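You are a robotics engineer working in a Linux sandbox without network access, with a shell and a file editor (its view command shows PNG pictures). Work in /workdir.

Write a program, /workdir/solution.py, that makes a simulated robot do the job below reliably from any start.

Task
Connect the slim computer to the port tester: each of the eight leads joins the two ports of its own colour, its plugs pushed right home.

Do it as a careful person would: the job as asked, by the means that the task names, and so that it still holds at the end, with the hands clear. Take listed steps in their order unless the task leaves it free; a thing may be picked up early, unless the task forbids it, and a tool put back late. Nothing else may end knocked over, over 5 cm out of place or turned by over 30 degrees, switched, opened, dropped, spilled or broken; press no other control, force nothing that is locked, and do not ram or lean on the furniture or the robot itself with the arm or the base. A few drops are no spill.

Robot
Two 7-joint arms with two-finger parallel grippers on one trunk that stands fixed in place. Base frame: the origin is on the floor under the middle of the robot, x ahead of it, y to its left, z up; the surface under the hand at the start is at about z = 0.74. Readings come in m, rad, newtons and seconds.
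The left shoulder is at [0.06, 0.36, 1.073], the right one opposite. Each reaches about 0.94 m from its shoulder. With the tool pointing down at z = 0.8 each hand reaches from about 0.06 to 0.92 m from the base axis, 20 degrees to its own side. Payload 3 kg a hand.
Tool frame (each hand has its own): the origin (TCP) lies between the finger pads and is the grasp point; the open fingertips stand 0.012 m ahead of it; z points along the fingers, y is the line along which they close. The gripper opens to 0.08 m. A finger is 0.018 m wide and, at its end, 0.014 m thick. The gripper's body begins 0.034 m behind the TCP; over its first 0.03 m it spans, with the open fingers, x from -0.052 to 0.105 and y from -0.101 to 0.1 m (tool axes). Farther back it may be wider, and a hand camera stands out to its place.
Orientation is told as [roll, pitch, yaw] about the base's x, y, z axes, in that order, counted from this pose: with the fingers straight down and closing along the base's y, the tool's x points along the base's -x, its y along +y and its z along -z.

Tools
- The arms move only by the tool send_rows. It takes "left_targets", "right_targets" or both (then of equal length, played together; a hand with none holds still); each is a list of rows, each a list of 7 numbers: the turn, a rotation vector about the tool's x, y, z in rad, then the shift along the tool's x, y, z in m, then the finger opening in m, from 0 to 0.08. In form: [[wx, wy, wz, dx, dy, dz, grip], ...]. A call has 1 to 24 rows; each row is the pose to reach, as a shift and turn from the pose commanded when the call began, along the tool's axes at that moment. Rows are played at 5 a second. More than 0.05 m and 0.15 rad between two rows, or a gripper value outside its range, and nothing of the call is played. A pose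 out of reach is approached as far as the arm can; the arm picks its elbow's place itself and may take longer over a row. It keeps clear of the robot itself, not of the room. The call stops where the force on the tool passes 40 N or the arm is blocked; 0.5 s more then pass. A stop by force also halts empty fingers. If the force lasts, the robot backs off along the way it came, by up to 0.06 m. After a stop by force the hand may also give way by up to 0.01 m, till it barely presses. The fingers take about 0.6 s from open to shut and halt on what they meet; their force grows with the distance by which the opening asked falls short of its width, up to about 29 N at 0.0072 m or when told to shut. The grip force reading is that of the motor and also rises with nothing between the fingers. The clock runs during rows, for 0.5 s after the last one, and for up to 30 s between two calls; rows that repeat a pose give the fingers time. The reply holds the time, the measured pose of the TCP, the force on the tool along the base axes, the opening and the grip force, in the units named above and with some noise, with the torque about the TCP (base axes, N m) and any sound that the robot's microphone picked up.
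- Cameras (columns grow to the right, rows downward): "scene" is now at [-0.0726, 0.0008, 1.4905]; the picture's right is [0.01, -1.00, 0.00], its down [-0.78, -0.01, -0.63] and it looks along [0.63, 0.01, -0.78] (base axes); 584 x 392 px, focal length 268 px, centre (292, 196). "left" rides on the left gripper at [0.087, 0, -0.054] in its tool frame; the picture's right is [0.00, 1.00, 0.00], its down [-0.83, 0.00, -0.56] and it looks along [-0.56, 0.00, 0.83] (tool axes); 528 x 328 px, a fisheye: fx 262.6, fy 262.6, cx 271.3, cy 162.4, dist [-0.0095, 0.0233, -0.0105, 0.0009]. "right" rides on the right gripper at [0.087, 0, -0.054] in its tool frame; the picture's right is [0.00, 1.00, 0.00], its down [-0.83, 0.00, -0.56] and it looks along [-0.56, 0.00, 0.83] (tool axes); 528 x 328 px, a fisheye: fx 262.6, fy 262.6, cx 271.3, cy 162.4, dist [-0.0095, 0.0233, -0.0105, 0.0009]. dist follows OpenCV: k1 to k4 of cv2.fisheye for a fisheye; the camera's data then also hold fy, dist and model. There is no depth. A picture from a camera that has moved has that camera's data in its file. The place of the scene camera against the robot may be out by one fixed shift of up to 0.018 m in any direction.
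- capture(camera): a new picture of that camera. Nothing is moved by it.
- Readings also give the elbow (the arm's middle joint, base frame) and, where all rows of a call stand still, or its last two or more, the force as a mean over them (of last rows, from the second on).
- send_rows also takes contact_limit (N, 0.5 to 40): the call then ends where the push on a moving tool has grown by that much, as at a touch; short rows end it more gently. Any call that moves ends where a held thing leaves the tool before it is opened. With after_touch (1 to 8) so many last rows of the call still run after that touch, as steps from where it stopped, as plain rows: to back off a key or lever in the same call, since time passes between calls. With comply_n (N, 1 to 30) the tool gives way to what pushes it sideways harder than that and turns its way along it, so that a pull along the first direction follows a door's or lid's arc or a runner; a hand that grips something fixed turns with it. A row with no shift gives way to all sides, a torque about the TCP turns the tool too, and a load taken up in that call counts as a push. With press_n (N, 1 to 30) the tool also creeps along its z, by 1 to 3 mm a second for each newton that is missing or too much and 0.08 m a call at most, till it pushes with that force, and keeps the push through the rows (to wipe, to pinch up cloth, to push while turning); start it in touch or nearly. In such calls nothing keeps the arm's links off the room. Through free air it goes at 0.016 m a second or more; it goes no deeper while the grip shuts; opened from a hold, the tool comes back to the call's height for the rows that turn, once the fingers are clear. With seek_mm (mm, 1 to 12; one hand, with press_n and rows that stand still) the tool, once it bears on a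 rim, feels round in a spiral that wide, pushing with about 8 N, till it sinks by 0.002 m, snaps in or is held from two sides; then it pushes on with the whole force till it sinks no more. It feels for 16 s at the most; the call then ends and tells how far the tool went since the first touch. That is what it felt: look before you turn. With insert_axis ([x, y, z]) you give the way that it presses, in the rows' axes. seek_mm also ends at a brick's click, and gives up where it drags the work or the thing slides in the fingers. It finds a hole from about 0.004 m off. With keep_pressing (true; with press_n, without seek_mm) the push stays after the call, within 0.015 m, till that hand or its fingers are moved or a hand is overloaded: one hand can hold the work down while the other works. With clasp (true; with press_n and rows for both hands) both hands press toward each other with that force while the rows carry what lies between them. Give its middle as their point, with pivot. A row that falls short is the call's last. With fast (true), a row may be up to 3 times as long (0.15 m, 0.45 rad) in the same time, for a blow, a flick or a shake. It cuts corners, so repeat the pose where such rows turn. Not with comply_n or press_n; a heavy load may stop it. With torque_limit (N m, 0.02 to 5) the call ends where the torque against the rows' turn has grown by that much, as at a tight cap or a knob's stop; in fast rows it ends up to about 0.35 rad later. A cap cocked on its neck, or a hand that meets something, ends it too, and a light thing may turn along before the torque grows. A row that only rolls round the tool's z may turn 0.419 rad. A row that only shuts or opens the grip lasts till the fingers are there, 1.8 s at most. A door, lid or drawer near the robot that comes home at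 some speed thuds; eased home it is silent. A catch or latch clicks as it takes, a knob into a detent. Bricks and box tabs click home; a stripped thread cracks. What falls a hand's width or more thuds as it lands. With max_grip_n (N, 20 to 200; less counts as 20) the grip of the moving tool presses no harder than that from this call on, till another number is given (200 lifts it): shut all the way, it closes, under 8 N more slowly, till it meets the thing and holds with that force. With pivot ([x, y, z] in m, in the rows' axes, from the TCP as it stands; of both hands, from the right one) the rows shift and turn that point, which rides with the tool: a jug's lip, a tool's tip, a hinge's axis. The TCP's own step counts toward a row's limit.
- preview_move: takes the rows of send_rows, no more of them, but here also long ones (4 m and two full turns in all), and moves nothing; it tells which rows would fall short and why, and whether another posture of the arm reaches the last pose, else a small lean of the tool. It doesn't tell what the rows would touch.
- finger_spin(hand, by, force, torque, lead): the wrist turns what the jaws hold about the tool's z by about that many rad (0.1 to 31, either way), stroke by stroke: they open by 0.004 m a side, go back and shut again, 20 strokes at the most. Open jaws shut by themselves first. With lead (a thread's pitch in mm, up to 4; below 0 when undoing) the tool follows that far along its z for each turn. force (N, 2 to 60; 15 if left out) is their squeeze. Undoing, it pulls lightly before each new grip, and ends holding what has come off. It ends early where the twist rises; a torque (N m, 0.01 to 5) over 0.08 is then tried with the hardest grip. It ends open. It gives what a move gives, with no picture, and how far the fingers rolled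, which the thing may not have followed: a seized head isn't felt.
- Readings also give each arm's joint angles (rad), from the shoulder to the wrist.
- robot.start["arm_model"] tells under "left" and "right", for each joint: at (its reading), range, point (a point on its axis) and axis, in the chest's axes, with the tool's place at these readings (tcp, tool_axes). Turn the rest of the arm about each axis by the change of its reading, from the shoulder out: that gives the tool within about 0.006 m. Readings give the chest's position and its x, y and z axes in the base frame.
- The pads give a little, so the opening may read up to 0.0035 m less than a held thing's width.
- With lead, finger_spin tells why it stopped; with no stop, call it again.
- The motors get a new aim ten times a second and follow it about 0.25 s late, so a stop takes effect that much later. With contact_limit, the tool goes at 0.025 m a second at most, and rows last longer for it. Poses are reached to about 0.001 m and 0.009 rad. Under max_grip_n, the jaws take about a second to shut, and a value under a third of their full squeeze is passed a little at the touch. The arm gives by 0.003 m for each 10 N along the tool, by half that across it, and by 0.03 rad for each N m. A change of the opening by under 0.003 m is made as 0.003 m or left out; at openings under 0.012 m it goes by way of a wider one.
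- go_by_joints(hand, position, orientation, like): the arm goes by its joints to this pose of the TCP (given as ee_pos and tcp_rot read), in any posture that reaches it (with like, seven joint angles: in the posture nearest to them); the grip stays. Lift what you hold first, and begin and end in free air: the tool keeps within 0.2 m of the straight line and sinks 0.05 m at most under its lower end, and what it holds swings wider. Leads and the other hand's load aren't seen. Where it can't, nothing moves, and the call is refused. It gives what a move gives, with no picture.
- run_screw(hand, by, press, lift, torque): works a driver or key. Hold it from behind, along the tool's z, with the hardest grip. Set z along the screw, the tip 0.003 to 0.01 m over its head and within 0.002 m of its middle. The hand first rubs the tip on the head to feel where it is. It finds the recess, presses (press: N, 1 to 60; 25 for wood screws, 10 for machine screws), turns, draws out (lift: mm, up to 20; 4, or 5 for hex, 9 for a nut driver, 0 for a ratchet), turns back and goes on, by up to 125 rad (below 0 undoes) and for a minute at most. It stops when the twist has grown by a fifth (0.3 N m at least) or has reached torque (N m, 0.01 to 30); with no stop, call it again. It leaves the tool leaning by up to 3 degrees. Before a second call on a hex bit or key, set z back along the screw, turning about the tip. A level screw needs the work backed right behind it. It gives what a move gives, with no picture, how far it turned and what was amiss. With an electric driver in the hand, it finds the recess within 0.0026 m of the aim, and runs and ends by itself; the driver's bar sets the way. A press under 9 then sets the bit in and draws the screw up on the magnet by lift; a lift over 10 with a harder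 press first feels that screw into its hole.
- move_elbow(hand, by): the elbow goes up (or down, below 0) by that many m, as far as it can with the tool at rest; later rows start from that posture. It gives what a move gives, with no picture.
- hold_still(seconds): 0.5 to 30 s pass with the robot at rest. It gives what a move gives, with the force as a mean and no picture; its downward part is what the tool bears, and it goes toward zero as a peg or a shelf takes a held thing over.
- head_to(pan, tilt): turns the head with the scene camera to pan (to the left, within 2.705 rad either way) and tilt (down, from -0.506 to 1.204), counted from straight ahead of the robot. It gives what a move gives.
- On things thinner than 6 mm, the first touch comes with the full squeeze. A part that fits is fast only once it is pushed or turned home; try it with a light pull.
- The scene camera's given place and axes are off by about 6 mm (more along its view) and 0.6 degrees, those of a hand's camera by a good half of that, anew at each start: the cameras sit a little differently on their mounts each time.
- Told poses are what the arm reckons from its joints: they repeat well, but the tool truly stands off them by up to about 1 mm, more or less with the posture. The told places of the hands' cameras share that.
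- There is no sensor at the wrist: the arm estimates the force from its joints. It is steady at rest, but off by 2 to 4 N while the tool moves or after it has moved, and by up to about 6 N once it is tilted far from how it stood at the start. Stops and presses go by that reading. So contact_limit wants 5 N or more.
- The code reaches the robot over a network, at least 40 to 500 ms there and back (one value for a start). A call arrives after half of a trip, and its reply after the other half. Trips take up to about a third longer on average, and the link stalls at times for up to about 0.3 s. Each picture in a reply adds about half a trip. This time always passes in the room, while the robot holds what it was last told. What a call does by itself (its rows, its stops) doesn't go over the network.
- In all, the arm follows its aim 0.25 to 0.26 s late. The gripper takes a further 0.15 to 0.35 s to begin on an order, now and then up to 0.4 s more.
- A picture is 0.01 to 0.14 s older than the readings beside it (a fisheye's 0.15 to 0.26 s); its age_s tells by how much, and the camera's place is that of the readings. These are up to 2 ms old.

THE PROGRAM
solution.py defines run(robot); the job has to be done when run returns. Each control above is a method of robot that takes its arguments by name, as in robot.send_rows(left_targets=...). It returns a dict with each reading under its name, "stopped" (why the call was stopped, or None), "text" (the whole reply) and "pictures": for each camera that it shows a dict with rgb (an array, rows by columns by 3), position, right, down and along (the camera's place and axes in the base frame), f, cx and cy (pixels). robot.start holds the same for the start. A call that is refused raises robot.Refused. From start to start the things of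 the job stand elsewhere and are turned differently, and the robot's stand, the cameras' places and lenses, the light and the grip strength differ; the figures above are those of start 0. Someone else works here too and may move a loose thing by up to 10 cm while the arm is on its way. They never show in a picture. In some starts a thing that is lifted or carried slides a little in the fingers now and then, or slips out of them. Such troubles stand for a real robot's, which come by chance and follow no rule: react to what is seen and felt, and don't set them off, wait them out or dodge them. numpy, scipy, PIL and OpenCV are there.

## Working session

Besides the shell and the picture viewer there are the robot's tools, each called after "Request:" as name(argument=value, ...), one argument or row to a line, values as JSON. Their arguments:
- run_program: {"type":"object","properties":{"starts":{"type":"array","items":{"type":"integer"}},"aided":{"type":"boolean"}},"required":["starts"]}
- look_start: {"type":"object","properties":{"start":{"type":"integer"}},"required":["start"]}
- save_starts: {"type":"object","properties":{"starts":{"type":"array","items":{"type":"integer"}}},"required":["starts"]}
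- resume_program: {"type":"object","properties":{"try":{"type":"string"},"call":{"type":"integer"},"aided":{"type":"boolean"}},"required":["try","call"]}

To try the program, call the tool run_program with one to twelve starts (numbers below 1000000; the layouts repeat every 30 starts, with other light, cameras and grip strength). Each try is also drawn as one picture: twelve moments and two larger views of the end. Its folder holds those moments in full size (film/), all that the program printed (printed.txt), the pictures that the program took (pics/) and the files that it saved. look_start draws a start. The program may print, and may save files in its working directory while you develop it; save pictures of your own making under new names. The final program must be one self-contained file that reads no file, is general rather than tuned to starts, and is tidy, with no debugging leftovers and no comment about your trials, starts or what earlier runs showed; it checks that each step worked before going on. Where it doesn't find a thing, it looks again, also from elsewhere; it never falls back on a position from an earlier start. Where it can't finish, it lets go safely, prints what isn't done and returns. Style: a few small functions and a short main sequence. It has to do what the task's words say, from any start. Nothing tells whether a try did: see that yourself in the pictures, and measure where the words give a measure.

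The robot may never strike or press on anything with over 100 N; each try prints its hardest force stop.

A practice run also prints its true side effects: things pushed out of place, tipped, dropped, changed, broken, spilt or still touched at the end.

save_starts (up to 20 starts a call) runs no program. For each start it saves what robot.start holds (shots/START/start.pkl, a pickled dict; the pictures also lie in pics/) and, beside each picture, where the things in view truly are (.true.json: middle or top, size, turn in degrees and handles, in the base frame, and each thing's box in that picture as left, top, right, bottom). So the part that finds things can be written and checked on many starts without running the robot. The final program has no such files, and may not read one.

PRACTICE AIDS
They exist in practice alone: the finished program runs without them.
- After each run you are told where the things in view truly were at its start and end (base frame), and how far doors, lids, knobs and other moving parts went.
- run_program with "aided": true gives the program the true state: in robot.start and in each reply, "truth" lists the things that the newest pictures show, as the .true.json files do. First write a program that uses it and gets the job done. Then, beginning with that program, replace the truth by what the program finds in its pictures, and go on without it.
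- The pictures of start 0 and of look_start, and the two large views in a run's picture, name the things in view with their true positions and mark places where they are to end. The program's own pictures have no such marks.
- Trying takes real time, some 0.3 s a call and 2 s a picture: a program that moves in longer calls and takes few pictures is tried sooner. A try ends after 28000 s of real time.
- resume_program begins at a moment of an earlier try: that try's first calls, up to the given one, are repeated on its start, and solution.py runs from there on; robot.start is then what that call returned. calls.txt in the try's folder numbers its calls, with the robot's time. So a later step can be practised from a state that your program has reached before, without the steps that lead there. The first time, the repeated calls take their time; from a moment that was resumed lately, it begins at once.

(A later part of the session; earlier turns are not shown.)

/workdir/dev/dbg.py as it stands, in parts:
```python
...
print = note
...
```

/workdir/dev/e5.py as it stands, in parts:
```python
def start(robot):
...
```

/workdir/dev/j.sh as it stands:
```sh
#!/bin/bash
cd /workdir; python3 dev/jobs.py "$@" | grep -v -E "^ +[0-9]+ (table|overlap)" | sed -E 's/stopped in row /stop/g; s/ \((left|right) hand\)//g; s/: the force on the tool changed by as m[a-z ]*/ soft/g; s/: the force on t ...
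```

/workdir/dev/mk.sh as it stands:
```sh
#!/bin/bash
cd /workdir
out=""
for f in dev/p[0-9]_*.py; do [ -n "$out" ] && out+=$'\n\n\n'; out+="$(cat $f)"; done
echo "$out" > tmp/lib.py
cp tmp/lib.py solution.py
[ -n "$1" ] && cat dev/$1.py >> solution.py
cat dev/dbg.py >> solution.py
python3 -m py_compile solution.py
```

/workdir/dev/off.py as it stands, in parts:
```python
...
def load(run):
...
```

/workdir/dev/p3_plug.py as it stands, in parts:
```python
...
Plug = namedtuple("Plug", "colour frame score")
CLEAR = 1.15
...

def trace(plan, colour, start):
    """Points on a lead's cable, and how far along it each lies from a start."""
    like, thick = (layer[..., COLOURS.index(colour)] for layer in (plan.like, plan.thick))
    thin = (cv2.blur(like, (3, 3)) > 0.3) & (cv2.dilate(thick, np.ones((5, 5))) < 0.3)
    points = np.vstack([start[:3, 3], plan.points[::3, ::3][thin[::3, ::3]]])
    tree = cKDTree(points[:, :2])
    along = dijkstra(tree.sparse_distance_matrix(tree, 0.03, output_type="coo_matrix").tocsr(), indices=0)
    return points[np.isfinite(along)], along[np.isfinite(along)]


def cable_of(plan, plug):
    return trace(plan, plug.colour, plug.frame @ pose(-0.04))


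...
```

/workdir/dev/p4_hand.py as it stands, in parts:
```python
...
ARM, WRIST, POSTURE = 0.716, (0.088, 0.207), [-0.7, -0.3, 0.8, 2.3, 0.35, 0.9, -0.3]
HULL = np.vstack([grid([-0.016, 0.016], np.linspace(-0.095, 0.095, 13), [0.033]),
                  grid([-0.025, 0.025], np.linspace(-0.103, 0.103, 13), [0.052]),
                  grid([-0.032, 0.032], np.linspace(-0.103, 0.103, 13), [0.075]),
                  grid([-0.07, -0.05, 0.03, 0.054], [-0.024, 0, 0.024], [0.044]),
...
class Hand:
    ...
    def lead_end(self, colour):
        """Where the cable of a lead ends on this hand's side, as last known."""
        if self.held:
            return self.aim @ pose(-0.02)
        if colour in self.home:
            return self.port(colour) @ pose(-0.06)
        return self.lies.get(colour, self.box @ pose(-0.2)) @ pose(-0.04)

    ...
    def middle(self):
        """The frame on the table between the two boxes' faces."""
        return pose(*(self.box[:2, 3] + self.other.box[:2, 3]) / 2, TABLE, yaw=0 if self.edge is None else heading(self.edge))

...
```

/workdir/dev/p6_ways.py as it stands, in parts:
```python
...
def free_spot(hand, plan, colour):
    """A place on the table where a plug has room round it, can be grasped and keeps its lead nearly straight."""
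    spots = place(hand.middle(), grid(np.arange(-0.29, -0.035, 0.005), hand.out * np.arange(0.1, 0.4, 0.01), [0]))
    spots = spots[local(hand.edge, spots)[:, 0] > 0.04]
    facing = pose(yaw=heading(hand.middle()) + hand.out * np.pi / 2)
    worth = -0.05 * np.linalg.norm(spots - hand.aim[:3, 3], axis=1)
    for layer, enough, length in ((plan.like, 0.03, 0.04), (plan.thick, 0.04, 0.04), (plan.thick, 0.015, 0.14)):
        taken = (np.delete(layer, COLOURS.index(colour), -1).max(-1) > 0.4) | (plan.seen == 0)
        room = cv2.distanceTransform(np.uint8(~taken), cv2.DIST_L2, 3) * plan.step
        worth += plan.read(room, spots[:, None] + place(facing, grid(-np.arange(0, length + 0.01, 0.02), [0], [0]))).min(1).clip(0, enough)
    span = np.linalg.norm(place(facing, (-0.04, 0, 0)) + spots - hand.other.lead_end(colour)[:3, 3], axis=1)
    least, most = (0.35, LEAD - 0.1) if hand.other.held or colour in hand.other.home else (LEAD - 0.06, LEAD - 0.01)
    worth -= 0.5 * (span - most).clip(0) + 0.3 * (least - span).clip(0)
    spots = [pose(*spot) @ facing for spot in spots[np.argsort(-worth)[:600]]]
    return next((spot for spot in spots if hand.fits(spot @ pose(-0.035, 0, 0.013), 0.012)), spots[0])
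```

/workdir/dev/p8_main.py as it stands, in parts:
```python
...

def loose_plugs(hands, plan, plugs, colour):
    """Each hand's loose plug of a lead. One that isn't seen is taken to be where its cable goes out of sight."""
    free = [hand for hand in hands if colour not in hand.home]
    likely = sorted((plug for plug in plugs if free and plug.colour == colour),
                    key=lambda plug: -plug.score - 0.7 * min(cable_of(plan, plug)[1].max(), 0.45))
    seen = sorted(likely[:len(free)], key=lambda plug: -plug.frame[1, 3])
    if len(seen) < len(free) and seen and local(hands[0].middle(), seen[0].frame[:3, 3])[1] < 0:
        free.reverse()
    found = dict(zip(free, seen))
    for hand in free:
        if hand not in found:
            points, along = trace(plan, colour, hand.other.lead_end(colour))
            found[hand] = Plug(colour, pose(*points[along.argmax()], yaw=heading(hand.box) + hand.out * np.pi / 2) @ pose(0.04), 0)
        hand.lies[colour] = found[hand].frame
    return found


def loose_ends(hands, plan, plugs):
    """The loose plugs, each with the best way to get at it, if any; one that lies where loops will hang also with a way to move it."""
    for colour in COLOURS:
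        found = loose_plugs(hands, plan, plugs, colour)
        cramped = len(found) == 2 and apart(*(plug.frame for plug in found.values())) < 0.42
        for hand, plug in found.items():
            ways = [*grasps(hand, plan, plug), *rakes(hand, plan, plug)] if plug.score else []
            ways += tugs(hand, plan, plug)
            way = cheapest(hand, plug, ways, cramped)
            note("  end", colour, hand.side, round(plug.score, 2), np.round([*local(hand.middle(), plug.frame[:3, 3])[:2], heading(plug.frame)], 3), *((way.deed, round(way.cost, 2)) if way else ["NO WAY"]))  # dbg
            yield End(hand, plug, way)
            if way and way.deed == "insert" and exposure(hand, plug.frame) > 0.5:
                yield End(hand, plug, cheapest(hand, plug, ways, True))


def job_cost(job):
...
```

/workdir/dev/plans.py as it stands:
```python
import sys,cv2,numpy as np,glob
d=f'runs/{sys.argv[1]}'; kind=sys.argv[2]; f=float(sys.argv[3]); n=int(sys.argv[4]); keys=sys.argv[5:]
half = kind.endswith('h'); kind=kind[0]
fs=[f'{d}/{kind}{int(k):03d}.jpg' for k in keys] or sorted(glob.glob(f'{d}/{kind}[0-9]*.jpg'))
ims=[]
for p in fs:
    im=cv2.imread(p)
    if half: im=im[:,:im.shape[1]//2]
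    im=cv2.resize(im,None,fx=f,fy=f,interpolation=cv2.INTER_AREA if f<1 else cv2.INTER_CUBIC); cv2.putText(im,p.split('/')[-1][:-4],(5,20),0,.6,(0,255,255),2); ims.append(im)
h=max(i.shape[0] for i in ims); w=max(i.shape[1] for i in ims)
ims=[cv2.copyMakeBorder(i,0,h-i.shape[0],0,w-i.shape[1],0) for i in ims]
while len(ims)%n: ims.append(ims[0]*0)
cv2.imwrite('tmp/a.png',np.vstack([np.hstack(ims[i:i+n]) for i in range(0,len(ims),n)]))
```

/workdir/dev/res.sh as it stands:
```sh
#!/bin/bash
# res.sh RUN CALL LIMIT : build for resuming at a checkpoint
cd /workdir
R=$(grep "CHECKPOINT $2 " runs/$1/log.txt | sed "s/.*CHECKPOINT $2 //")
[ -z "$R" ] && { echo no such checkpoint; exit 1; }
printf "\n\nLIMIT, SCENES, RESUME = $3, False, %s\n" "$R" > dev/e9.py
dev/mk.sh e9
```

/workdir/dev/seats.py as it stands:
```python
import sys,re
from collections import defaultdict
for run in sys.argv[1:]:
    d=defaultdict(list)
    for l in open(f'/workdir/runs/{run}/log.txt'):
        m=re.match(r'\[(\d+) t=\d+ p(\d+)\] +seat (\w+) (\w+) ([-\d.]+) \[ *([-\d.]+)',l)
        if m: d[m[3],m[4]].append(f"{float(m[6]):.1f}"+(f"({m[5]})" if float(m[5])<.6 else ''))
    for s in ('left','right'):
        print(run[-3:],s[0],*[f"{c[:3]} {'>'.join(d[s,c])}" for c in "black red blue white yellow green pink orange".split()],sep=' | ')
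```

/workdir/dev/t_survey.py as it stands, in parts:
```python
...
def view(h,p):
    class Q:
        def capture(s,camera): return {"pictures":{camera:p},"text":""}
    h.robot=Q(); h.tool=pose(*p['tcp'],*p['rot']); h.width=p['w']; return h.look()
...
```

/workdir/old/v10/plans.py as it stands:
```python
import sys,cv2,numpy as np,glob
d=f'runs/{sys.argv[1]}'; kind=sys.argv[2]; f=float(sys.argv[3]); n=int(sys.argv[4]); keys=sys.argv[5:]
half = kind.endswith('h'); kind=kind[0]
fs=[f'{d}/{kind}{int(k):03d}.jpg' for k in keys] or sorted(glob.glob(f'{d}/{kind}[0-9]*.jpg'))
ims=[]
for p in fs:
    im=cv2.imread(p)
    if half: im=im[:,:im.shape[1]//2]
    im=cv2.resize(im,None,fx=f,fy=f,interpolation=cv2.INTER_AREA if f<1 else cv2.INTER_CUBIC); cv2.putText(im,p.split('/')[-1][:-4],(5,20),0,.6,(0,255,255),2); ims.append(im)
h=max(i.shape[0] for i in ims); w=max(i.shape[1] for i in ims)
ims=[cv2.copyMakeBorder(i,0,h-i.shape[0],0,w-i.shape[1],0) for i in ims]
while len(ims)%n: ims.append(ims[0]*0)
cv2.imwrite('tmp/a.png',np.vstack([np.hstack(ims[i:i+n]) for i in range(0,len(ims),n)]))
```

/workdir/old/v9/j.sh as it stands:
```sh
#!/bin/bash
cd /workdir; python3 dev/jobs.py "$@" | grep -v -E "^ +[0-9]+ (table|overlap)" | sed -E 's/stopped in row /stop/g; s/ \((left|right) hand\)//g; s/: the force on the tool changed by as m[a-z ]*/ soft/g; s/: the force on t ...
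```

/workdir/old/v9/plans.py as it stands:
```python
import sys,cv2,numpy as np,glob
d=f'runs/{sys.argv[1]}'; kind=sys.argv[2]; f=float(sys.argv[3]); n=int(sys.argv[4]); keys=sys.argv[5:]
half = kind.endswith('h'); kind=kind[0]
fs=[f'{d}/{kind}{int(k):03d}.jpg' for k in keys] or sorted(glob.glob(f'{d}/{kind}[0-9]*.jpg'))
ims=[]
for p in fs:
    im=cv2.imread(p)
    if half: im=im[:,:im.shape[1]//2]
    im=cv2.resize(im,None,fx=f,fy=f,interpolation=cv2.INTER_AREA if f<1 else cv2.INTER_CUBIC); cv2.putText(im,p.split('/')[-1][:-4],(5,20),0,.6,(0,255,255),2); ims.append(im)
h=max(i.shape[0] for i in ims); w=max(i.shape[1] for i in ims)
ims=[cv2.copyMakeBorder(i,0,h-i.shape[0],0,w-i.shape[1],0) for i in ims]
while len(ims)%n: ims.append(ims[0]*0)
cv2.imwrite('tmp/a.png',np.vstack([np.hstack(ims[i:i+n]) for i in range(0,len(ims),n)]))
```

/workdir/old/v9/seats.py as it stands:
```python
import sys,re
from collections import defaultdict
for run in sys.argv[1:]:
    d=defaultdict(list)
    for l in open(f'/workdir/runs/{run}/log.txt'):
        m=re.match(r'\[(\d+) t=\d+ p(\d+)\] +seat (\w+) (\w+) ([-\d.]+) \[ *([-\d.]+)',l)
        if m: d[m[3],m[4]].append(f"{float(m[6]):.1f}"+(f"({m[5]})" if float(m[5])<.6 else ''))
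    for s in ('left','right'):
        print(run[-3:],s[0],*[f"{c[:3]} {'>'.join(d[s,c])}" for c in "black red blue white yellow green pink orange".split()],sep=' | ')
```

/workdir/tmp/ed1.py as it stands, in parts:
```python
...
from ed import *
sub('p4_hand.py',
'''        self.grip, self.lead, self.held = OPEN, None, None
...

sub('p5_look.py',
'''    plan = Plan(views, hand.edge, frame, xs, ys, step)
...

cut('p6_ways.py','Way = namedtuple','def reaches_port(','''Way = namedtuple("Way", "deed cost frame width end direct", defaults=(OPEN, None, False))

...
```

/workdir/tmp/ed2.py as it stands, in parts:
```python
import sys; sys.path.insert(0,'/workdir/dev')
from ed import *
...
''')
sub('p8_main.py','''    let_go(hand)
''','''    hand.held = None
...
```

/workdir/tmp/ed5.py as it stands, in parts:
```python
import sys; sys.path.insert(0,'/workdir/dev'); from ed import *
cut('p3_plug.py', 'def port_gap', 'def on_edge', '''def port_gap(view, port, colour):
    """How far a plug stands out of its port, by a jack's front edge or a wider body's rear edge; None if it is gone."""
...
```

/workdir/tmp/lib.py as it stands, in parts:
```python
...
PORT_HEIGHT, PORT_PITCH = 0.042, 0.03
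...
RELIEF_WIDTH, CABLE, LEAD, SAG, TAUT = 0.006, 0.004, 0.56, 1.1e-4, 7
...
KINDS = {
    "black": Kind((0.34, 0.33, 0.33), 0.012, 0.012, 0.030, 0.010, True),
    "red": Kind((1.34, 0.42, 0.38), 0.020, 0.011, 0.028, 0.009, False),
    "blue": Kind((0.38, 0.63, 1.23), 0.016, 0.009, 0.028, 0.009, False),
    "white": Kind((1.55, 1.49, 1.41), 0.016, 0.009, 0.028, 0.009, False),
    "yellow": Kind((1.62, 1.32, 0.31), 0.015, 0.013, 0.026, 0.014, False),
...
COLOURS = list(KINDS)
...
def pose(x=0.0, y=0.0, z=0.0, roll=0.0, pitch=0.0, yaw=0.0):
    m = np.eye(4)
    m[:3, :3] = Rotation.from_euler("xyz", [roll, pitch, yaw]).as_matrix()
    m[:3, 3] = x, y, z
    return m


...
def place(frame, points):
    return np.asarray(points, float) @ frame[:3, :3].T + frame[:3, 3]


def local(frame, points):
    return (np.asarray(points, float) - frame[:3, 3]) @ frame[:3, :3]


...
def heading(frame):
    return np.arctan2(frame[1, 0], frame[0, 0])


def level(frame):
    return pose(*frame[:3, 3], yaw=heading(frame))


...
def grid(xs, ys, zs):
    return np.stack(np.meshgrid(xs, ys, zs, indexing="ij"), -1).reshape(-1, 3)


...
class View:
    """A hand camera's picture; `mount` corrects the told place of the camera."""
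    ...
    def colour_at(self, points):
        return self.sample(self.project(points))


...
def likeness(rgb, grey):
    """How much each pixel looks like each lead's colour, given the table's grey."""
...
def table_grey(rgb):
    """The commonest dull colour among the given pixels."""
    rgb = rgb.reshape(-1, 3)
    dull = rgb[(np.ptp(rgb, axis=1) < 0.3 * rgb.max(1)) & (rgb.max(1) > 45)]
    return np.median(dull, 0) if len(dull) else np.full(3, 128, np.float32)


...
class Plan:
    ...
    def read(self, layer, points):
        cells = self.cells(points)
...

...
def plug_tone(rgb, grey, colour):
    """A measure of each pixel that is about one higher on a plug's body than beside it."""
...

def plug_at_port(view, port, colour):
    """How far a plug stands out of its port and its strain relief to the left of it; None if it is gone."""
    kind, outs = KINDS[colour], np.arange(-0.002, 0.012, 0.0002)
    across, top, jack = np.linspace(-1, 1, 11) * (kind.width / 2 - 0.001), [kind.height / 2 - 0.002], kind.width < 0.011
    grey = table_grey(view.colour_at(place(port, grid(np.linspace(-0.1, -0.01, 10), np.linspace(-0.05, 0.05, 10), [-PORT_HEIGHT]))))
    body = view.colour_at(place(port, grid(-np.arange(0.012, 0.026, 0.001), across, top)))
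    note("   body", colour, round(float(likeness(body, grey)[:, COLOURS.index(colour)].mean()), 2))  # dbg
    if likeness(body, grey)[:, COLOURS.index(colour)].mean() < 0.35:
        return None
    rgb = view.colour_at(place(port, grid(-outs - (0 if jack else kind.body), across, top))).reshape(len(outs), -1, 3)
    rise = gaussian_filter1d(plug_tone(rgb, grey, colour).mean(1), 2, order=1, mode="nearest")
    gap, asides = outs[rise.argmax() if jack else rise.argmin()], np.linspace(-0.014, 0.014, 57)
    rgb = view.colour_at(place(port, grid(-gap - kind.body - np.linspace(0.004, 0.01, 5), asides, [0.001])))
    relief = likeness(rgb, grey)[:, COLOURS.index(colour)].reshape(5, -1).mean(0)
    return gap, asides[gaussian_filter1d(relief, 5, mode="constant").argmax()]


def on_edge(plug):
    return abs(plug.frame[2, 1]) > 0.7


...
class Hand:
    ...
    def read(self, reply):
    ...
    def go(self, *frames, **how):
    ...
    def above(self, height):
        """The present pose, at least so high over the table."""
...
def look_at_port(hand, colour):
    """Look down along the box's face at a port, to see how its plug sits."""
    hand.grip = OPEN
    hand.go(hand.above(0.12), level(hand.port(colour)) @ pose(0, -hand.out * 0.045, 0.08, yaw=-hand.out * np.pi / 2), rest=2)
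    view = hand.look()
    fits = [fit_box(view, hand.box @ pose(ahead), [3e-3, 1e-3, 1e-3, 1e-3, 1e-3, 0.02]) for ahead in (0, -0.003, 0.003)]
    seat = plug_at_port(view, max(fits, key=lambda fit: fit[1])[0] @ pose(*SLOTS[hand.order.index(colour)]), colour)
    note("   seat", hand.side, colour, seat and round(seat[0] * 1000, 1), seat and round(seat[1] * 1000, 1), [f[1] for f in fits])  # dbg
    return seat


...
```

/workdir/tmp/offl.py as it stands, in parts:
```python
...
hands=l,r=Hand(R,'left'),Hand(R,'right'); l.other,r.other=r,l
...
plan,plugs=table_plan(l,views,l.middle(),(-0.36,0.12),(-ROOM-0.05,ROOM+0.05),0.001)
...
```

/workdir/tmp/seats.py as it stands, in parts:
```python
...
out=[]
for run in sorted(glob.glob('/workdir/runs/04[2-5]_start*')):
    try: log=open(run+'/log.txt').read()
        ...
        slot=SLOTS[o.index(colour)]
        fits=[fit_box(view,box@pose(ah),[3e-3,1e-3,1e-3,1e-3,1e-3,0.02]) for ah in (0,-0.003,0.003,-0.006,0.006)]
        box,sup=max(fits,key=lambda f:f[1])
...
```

```bash
cd /workdir; python3 - <<'EOF'
import sys; sys.path.insert(0,'/workdir/dev'); from ed import *
sub('p4_hand.py','''grid([-0.016, 0.016], np.linspace(-0.095, 0.095, 13), [0.033])''','grid(np.linspace(-0.016, 0.016, 5), np.linspace(-0.095, 0.095, 19), [0.033])',
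'grid([-0.025, 0.025], np.linspace(-0.103, 0.103, 13), [0.052])','grid(np.linspace(-0.025, 0.025, 7), np.linspace(-0.103, 0.103, 19), [0.052])',
'grid([-0.032, 0.032], np.linspace(-0.103, 0.103, 13), [0.075])','grid(np.linspace(-0.032, 0.032, 7), np.linspace(-0.103, 0.103, 19), [0.075])')
sub('p3_plug.py','def trace(plan, colour, start):','def trace(plan, colour, start, gap=0.03):','"""Points on a lead\'s cable, and how far along it each lies from a start."""','"""Points on a lead\'s cable, and how far along it each lies from a start; it may be hidden for the length of a gap."""','sparse_distance_matrix(tree, 0.03,','sparse_distance_matrix(tree, gap,')
cut('p8_main.py','def loose_plugs(','def loose_ends(','''def loose_plugs(hands, plan, plugs, colour):
    """Each hand's loose plug of a lead, going by the likeliest ones seen."""
    free = [hand for hand in hands if colour not in hand.home]
    likely = sorted((plug for plug in plugs if free and plug.colour == colour),
                    key=lambda plug: -plug.score - 0.7 * min(cable_of(plan, plug)[1].max(), 0.45))
    seen = sorted(likely[:len(free)], key=lambda plug: -plug.frame[1, 3])
    if len(seen) < len(free) and seen and local(hands[0].middle(), seen[0].frame[:3, 3])[1] < 0:
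        free.reverse()
    found = dict(zip(free, seen))
    for hand, plug in found.items():
        hand.lies[colour] = plug.frame
    for hand in free:
        if hand not in found or found[hand].score < CLEAR:
            found[hand] = cable_end(hand, plan, colour, found.get(hand))
            hand.lies[colour] = found[hand].frame
    return found


def cable_end(hand, plan, colour, doubtful):
    """A doubtful plug, unless the cable runs on well past it; else a plug at the place where the cable goes out of sight."""
    for gap in (0.03, 0.06):
        points, along = trace(plan, colour, hand.other.lead_end(colour), gap)
        if along.max() > LEAD - 0.12:
            break
    if doubtful:
        near = np.linalg.norm(points - doubtful.frame[:3, 3], axis=1) < 0.05
        if not near.any() or along.max() - along[near].max() < 0.05:
            return doubtful
    return Plug(colour, pose(*points[along.argmax()], yaw=heading(hand.box) + hand.out * np.pi / 2) @ pose(0.04), 0)


''')
sub('p6_ways.py','local(hand.edge, spots)[:, 0] > 0.04]','local(hand.edge, spots)[:, 0] > 0.055]')
EOF
dev/mk.sh e7; for p in 122 132 142 152; do python3 tmp/offl.py 047_start27 $p 8 | grep -E "green"; done
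```

```text
  end green left 1.49 [-0.179  0.386  1.97 ] move 1.2
  end green right 0.89 [-0.223  0.007  0.77 ] move 2.41
0.19 [('left', 'green', 'move', 1.2, 0.01, 0.0)]
1.87 [('right', 'green', 'move', 2.41, 0.006, 0.5)]
  end green left 1.5 [-0.05   0.402  1.57 ] insert 0.0
  end green right 0 [-0.227 -0.053 -1.701] tug 4.66
6.94 [('right', 'green', 'tug', 4.66, 0.004, 0.65)]
  end green left 1.5 [-0.047  0.4    1.57 ] insert 0.0
  end green right 0.79 [-0.222 -0.011  1.09 ] tug 2.66
2.28 [('right', 'green', 'tug', 2.66, 0.004, 0.56)]
  end green left 1.5 [-0.048  0.4    1.63 ] insert 0.0
  end green right 0 [-0.308 -0.197 -1.702] NO WAY
```

```bash
cd /workdir; python3 dev/plans.py 047_start27 s 1.0 1 122 132 152
```

```text
(no output)
```

View /workdir/tmp/a.png

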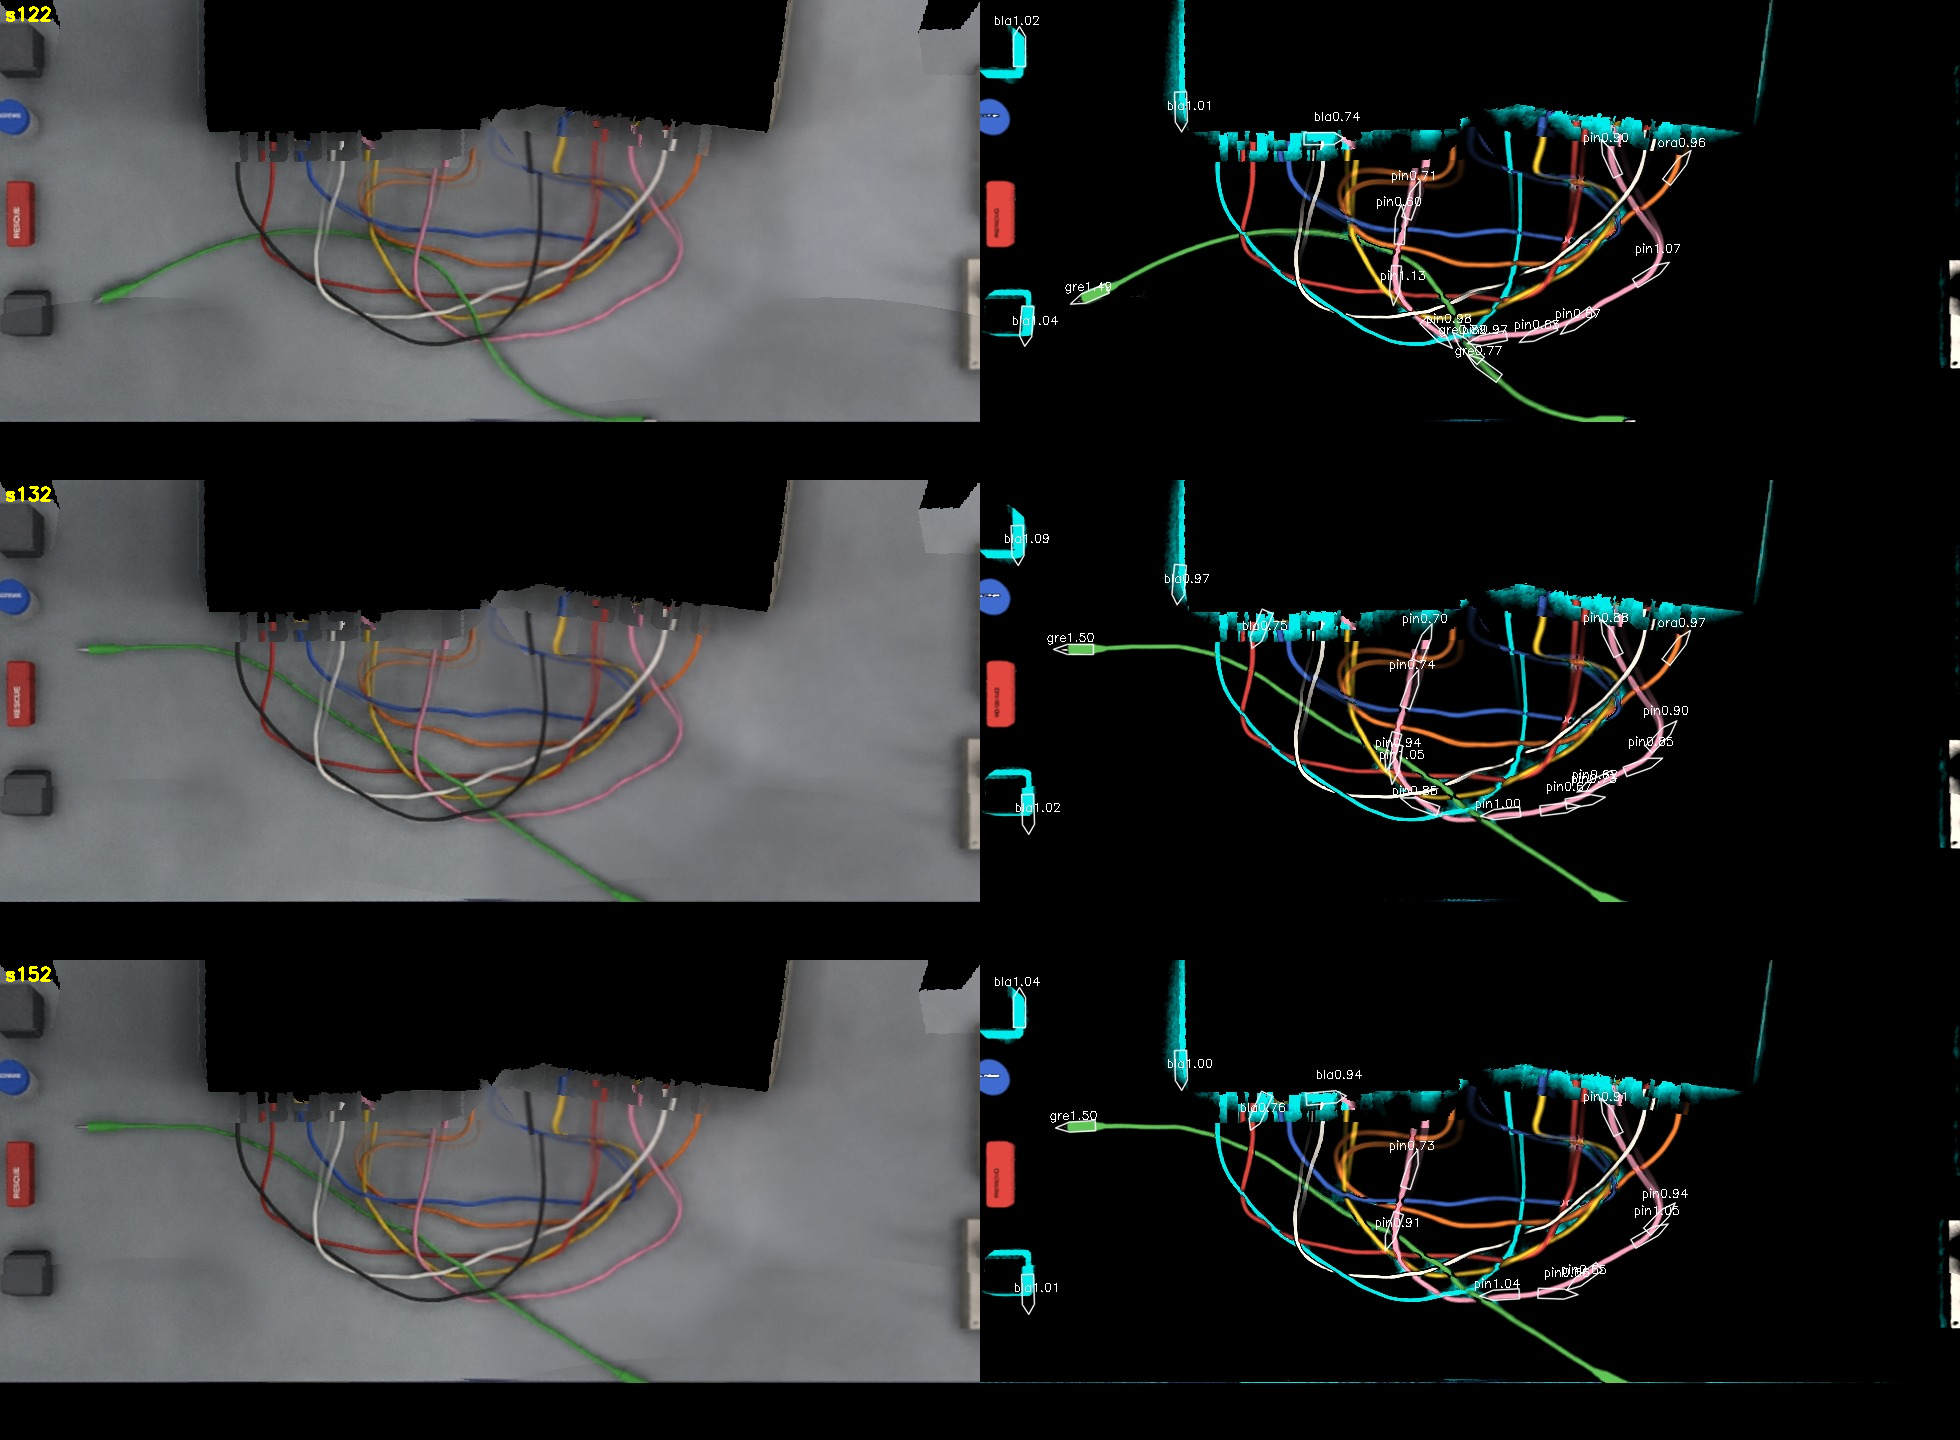

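```bash
cd /workdir; python3 - <<'EOF'
import sys; sys.path.insert(0,'/workdir/dev'); from ed import *
cut('p3_plug.py','def trace(','def cable_of(','''def trace(plan, colour, start):
    """Points on a lead's cable, and how far along it each lies from a start. Thick stretches only link it; black ones may be shadows."""
    like, thick = (layer[..., COLOURS.index(colour)] for layer in (plan.like, plan.thick))
    thin = cv2.dilate(thick, np.ones((5, 5)))[::3, ::3] < 0.3
    lead = (cv2.blur(like, (3, 3))[::3, ::3] > 0.3) & (thin | (colour != "black"))
    points = np.vstack([start[:3, 3], plan.points[::3, ::3][lead]])
    tree = cKDTree(points[:, :2])
    along = dijkstra(tree.sparse_distance_matrix(tree, 0.03, output_type="coo_matrix").tocsr(), indices=0)
    cable = np.isfinite(along) & np.r_[True, thin[lead]]
    return points[cable], along[cable]


''')
sub('p8_main.py','''    for gap in (0.03, 0.06):
        points, along = trace(plan, colour, hand.other.lead_end(colour), gap)
        if along.max() > LEAD - 0.12:
            break
''','''    points, along = trace(plan, colour, hand.other.lead_end(colour))
''')
EOF
dev/mk.sh e7; for p in 122 132 142 152; do python3 tmp/offl.py 047_start27 $p 8 | grep -E "green"; done
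```

```text
  end green left 1.49 [-0.179  0.386  1.97 ] insert 0.0
  end green right 0 [-0.305 -0.194 -1.701] tug 2.74
7.28 [('right', 'green', 'tug', 2.74, 0.004, 0.0)]
  end green left 1.5 [-0.05   0.402  1.57 ] insert 0.0
  end green right 0 [-0.308 -0.191 -1.701] tug 2.74
7.3 [('right', 'green', 'tug', 2.74, 0.004, 0.0)]
  end green left 1.5 [-0.047  0.4    1.57 ] insert 0.0
  end green right 0 [-0.308 -0.194 -1.702] tug 2.82
7.37 [('right', 'green', 'tug', 2.82, 0.004, 0.0)]
  end green left 1.5 [-0.048  0.4    1.63 ] insert 0.0
  end green right 0 [-0.308 -0.197 -1.702] tug 2.82
7.36 [('right', 'green', 'tug', 2.82, 0.004, 0.0)]
```

```bash
cd /workdir; sed -i "s/04\[2-5\]_start/04[4-7]_start/; s/(0,-0.003,0.003,-0.006,0.006)/(0,-0.003,0.003)/" tmp/seats.py; python3 tmp/seats.py; cat > tmp/seats2.py <<'EOF'
import sys,pickle,numpy as np
exec(open('/workdir/tmp/lib.py').read())
def note(*a): pass
D=pickle.load(open('/workdir/tmp/seats.pkl','rb'))
rows={}
for run,p,side,colour,gap,pic,m,port,sup,s0 in D:
    v=View(pic,np.array(m)); kind, outs = KINDS[colour], np.arange(-0.002, 0.012, 0.0002)
    if plug_at_port(v,port,colour) is None: continue
    across, top = np.linspace(-1, 1, 11) * (kind.width / 2 - 0.001), [kind.height / 2 - 0.002]
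    grey = table_grey(v.colour_at(place(port, grid(np.linspace(-0.1, -0.01, 10), np.linspace(-0.05, 0.05, 10), [-PORT_HEIGHT]))))
    r=[]
    for back in (0,kind.body):
        rgb = v.colour_at(place(port, grid(-outs - back, across, top))).reshape(len(outs), -1, 3)
        rise = gaussian_filter1d(plug_tone(rgb, grey, colour).mean(1), 2, order=1, mode="nearest")
        r.append(outs[rise.argmax() if not back else rise.argmin()]*1e3)
    cam=local(port,v.frame[:3,3])[0]*1e3
    rows.setdefault(colour,[]).append((*r,cam))
    if not kind.round or colour=='black':
        if r[1]>1.5: print(run,p,side,colour,gap,np.round(r,1))
for c,r in rows.items():
    r=np.array(r); print(c,len(r),(np.percentile(r,[0,5,50,95,100],axis=0).T.round(1)).tolist())
r=np.array(sum((rows[c] for c in ('green','pink','orange')),[]))
for lo in range(-8,6,2):
    s=r[(r[:,2]>lo)&(r[:,2]<lo+2)]
    if len(s): print(lo,len(s),np.percentile(s[:,0],[5,50,95]).round(1))
EOF
python3 tmp/seats2.py; grep CHECKPOINT runs/047_start27/log.txt | cut -c1-40 | sed -n 9,13p
```

```text
674
/045_start20 133 left blue 3.6 [2.2 3.6]
/045_start20 138 right yellow 3.0 [2.4 3. ]
045_start227 199 left blue 3.6 [4.  3.6]
/047_start27 355 left yellow 3.4 [3.  3.4]
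/047_start29 170 left black 6.8 [1.6 6.6]
/047_start29 190 left black 7.4 [1.6 7.4]
black 83 [[-1.6, -1.0, 0.4, 1.8, 1.8], [-0.8, -0.4, -0.2, 1.0, 7.4], [-9.5, -5.1, 0.2, 5.3, 6.0]]
red 84 [[-1.2, -0.6, 0.6, 1.6, 1.6], [0.0, 0.2, 0.4, 0.8, 1.0], [-5.7, -4.2, 0.3, 4.7, 5.5]]
blue 87 [[-1.8, -1.3, 0.6, 2.1, 4.0], [-0.2, 0.0, 0.2, 0.8, 3.6], [-12.5, -7.6, 0.0, 5.2, 5.5]]
white 77 [[1.2, 1.4, 1.6, 1.8, 2.0], [-0.8, -0.8, 0.0, 0.4, 0.4], [-5.9, -4.3, 0.1, 4.5, 5.0]]
yellow 86 [[-1.4, -1.1, 0.8, 1.6, 3.0], [-0.2, 0.0, 0.3, 0.6, 3.4], [-6.4, -5.3, 0.3, 4.8, 5.5]]
green 76 [[-1.4, -0.6, 0.4, 1.5, 1.8], [0.8, 9.2, 9.6, 10.0, 10.2], [-5.7, -4.4, 0.1, 4.1, 5.0]]
pink 84 [[-1.8, -1.3, 0.2, 1.2, 1.8], [0.4, 8.8, 9.8, 10.0, 10.4], [-10.2, -4.9, 0.4, 4.7, 7.6]]
orange 88 [[-1.8, -1.5, 0.1, 1.4, 8.2], [1.0, 9.2, 9.8, 10.2, 11.2], [-13.3, -4.9, 0.2, 4.6, 6.8]]
-6 13 [-1.5 -1.2  0.3]
-4 34 [-1.1 -0.5  0. ]
-2 64 [-0.6  0.   0.6]
0 62 [0.  0.4 0.8]
2 46 [0.3 0.8 1.5]
4 19 [1.  1.4 1.8]
[475 t=1032 p94] CHECKPOINT 475 [([0.003
[548 t=1186 p104] CHECKPOINT 548 [([0.00
[615 t=1323 p114] CHECKPOINT 615 [([0.00
[642 t=1382 p124] CHECKPOINT 642 [([0.00
[666 t=1454 p134] CHECKPOINT 666 [([0.00
```

```bash
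cd /workdir; python3 - <<'EOF'
import sys; sys.path.insert(0,'/workdir/dev'); from ed import *
cut('p3_plug.py','def plug_at_port(','def on_edge(','''def plug_at_port(view, port, colour):
    """How far a plug's front and rear stand out from where they belong, and its strain relief to the left; None if it is gone."""
    kind, outs, asides = KINDS[colour], np.arange(-0.002, 0.012, 0.0002), np.linspace(-0.014, 0.014, 57)
    across = np.linspace(-1, 1, 11) * (kind.width / 2 - 0.001)
    grey = table_grey(view.colour_at(place(port, grid(np.linspace(-0.1, -0.01, 10), np.linspace(-0.05, 0.05, 10), [-PORT_HEIGHT]))))

    def seen(behind, across):
        return view.colour_at(place(port, grid(-behind, across, [kind.height / 2 - 0.002]))).reshape(len(behind), -1, 3)

    def rise(behind):
        return gaussian_filter1d(plug_tone(seen(behind, across), grey, colour).mean(1), 2, order=1, mode="nearest")

    if likeness(seen(np.arange(0.012, 0.026, 0.001), across), grey)[..., COLOURS.index(colour)].mean() < 0.35:
        return None
    gap = min(outs[rise(outs).argmax()], outs[rise(outs + kind.body).argmin()])
    relief = likeness(seen(gap + kind.body + np.linspace(0.004, 0.01, 5), asides), grey)[..., COLOURS.index(colour)].mean(0)
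    return gap, asides[gaussian_filter1d(relief, 5, mode="constant").argmax()]


''')
sub('p5_look.py','''    hand.go(hand.above(0.12), level(hand.port(colour)) @ pose(0, -hand.out * 0.045, 0.08, yaw=-hand.out * np.pi / 2), rest=2)
''','''    stand = level(hand.port(colour)) @ pose(0, -hand.out * 0.045, 0.08, yaw=-hand.out * np.pi / 2)
    hand.go(hand.above(0.12), stand @ pose(y=-hand.mount[0]), rest=2)
''')
EOF
dev/mk.sh e7; python3 - <<'EOF'
import pickle,numpy as np
exec(open('/workdir/tmp/lib.py').read())
def note(*a): pass
D=pickle.load(open('/workdir/tmp/seats.pkl','rb'))
R=[]
for run,p,side,colour,gap,pic,m,port,sup,s0 in D:
    v=View(pic,np.array(m)); s=plug_at_port(v,port,colour)
    if (s is None)!=(gap=='None') or s and (s[0]>0.0015 or abs(s[1])>0.003): print(run,p,side,colour,gap,s and np.round(np.array(s)*1e3,1), round(local(port,v.frame[:3,3])[0]*1e3,1))
    R.append((local(port,v.frame[:3,3])[0]*1e3, m[0]*1e3*(1 if side=='left' else -1)))
R=np.array(R); print(np.polyfit(R[:,1],R[:,0],1), np.percentile(R[:,0]-R[:,1],[5,50,95]))
EOF
dev/res.sh 047_start27 615 6
```

```text
044_start188 160 right yellow 0.4 [ 0.4 -3. ] -2.1
/044_start44 121 right blue 0.6 [ 0.6 -3. ] -0.6
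/044_start46 245 right black 0.0 [ 0.  -3.5] -1.2
/044_start47 384 left blue 0.6 [0.6 3. ] 0.7
/044_start47 389 left orange 1.6 [1.6 1. ] -4.3
/044_start47 391 right yellow 0.4 [ 0.4 -3. ] -2.7
/045_start20 133 left blue 3.6 [  2.2 -12. ] 2.4
/045_start20 138 right yellow 3.0 [ 2.4 -3.5] 1.0
045_start213 148 right yellow 0.6 [ 0.6 -3.5] -0.5
045_start227 199 left blue 3.6 [ 3.6 -8. ] 2.3
/045_start23 189 left orange 4.6 [ 4.2 -3.5] 6.8
047_start244 206 right yellow 0.4 [ 0.4 -3. ] 2.3
047_start247 152 right yellow 0.8 [ 0.8 -3. ] 5.4
047_start247 154 right pink 1.6 [ 1.8 -0.5] 4.7
047_start247 157 right green 1.8 [ 1.8 -1. ] 3.6
047_start247 172 right yellow 0.8 [ 0.8 -3. ] 4.5
047_start247 177 right green 1.8 [ 1.8 -2. ] 4.1
047_start247 192 right yellow 0.6 [ 0.6 -3. ] 4.7
047_start247 197 right green 1.6 [ 1.6 -2. ] 3.6
047_start247 212 right yellow 0.6 [ 0.6 -3. ] 4.4
047_start247 214 right pink 1.6 [ 1.6 -1.5] 4.5
047_start256 177 right yellow 0.4 [ 0.4 -3. ] 0.3
/047_start26 214 right yellow 0.6 [ 0.6 -3. ] 0.7
047_start260 225 right yellow 0.6 [ 0.6 -3. ] -2.3
/047_start27 355 left yellow 3.4 [ 3. -1.] 2.9
/047_start29 157 left orange 1.6 [1.6 1. ] 4.5
/047_start29 170 left black 6.8 [1.6 1. ] 5.4
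/047_start29 190 left black 7.4 [ 1.6 -1. ] 5.4
/047_start29 215 left green 1.2 [1.4 4.5] 4.1
/047_start29 217 left orange 1.4 [1.  4.5] 4.6
[ 0.93461598 -0.34853891] [-3.75022986 -0.10469419  1.72923075]
```

Request:
resume_program(
  try="047_start27",
  call=615,
)

```text
start 27: the program ran to its end; ended at 1698 s after 146 calls; force stops 0; side effects: none; picture: runs/048_start27/film.png
truly, at the start (base frame, m): black test lead middle [0.287, 0.019, 0.732]; black test plug middle [0.339, 0.3, 0.746], turned -27.0 degrees; black test plug middle [0.336, -0.272, 0.746], turned -161.0 degrees; red test lead middle [0.417, 0.088, 0.743]; red test plug middle [0.415, 0.39, 0.745], turned 2.0 degrees; red test plug middle [0.383, -0.21, 0.748], turned 163.0 degrees; blue test lead middle [0.54, -0.076, 0.742]; blue test plug middle [0.569, 0.222, 0.744], turned -18.0 degrees; blue test plug middle [0.544, -0.378, 0.744], turned -178.0 degrees; white test lead middle [0.337, 0.136, 0.742]; white test plug middle [0.322, 0.438, 0.744], turned 3.0 degrees; white test plug middle [0.351, -0.165, 0.744], turned 177.0 degrees; yellow test lead middle [0.444, -0.039, 0.742]; yellow test plug middle [0.461, 0.264, 0.746], turned -3.0 degrees; yellow test plug middle [0.426, -0.342, 0.746], turned 177.0 degrees; green test lead middle [0.5, 0.127, 0.744]
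truly, at the end (base frame, m): black test lead middle [0.444, 0.128, 0.76]; black test plug middle [0.569, 0.279, 0.782], turned -89.0 degrees; black test plug middle [0.595, -0.044, 0.782], turned -98.0 degrees; red test lead middle [0.455, 0.092, 0.755]; red test plug middle [0.57, 0.249, 0.782], turned -90.0 degrees; red test plug middle [0.588, -0.103, 0.782], turned -98.0 degrees; blue test lead middle [0.499, 0.022, 0.759]; blue test plug middle [0.57, 0.219, 0.781], turned -89.0 degrees; blue test plug middle [0.599, -0.014, 0.782], turned -95.0 degrees; white test lead middle [0.444, 0.025, 0.76]; white test plug middle [0.57, 0.189, 0.781], turned -89.0 degrees; white test plug middle [0.58, -0.162, 0.782], turned -98.0 degrees; yellow test lead middle [0.47, 0.024, 0.754]; yellow test plug middle [0.574, 0.159, 0.782], turned -89.0 degrees; yellow test plug middle [0.595, -0.074, 0.782], turned -98.0 degrees; green test lead middle [0.397, 0.024, 0.751]
```

```bash
cd /workdir; W=220 dev/j.sh 048_start27 | grep -v covered; grep seat runs/048_start27/log.txt | awk '{printf "%s:%s ", $6,$7}'; python3 dev/plans.py 048_start27 sh 0.8 2
```

```text
== 048_start27
17 p10 Rgre tug 7.34: <stop12 soft> tug 0.0023
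49 p20 Lgre tug 4.42: <stop11 soft> tug 0.0
70 p30 Lgre rake 4.0: fit0.62 NOWAY
90 p40 Lgre comb 5.12: dn2.3 len0.045
108 p46 Rgre move 2.37: fit0.8 move(1.23 b17) w8.6 put
132 p52 Lgre tug 3.46: tug 0.0023
   146 Not plugged in on the left: green
   146 Not plugged in on the right: green
```

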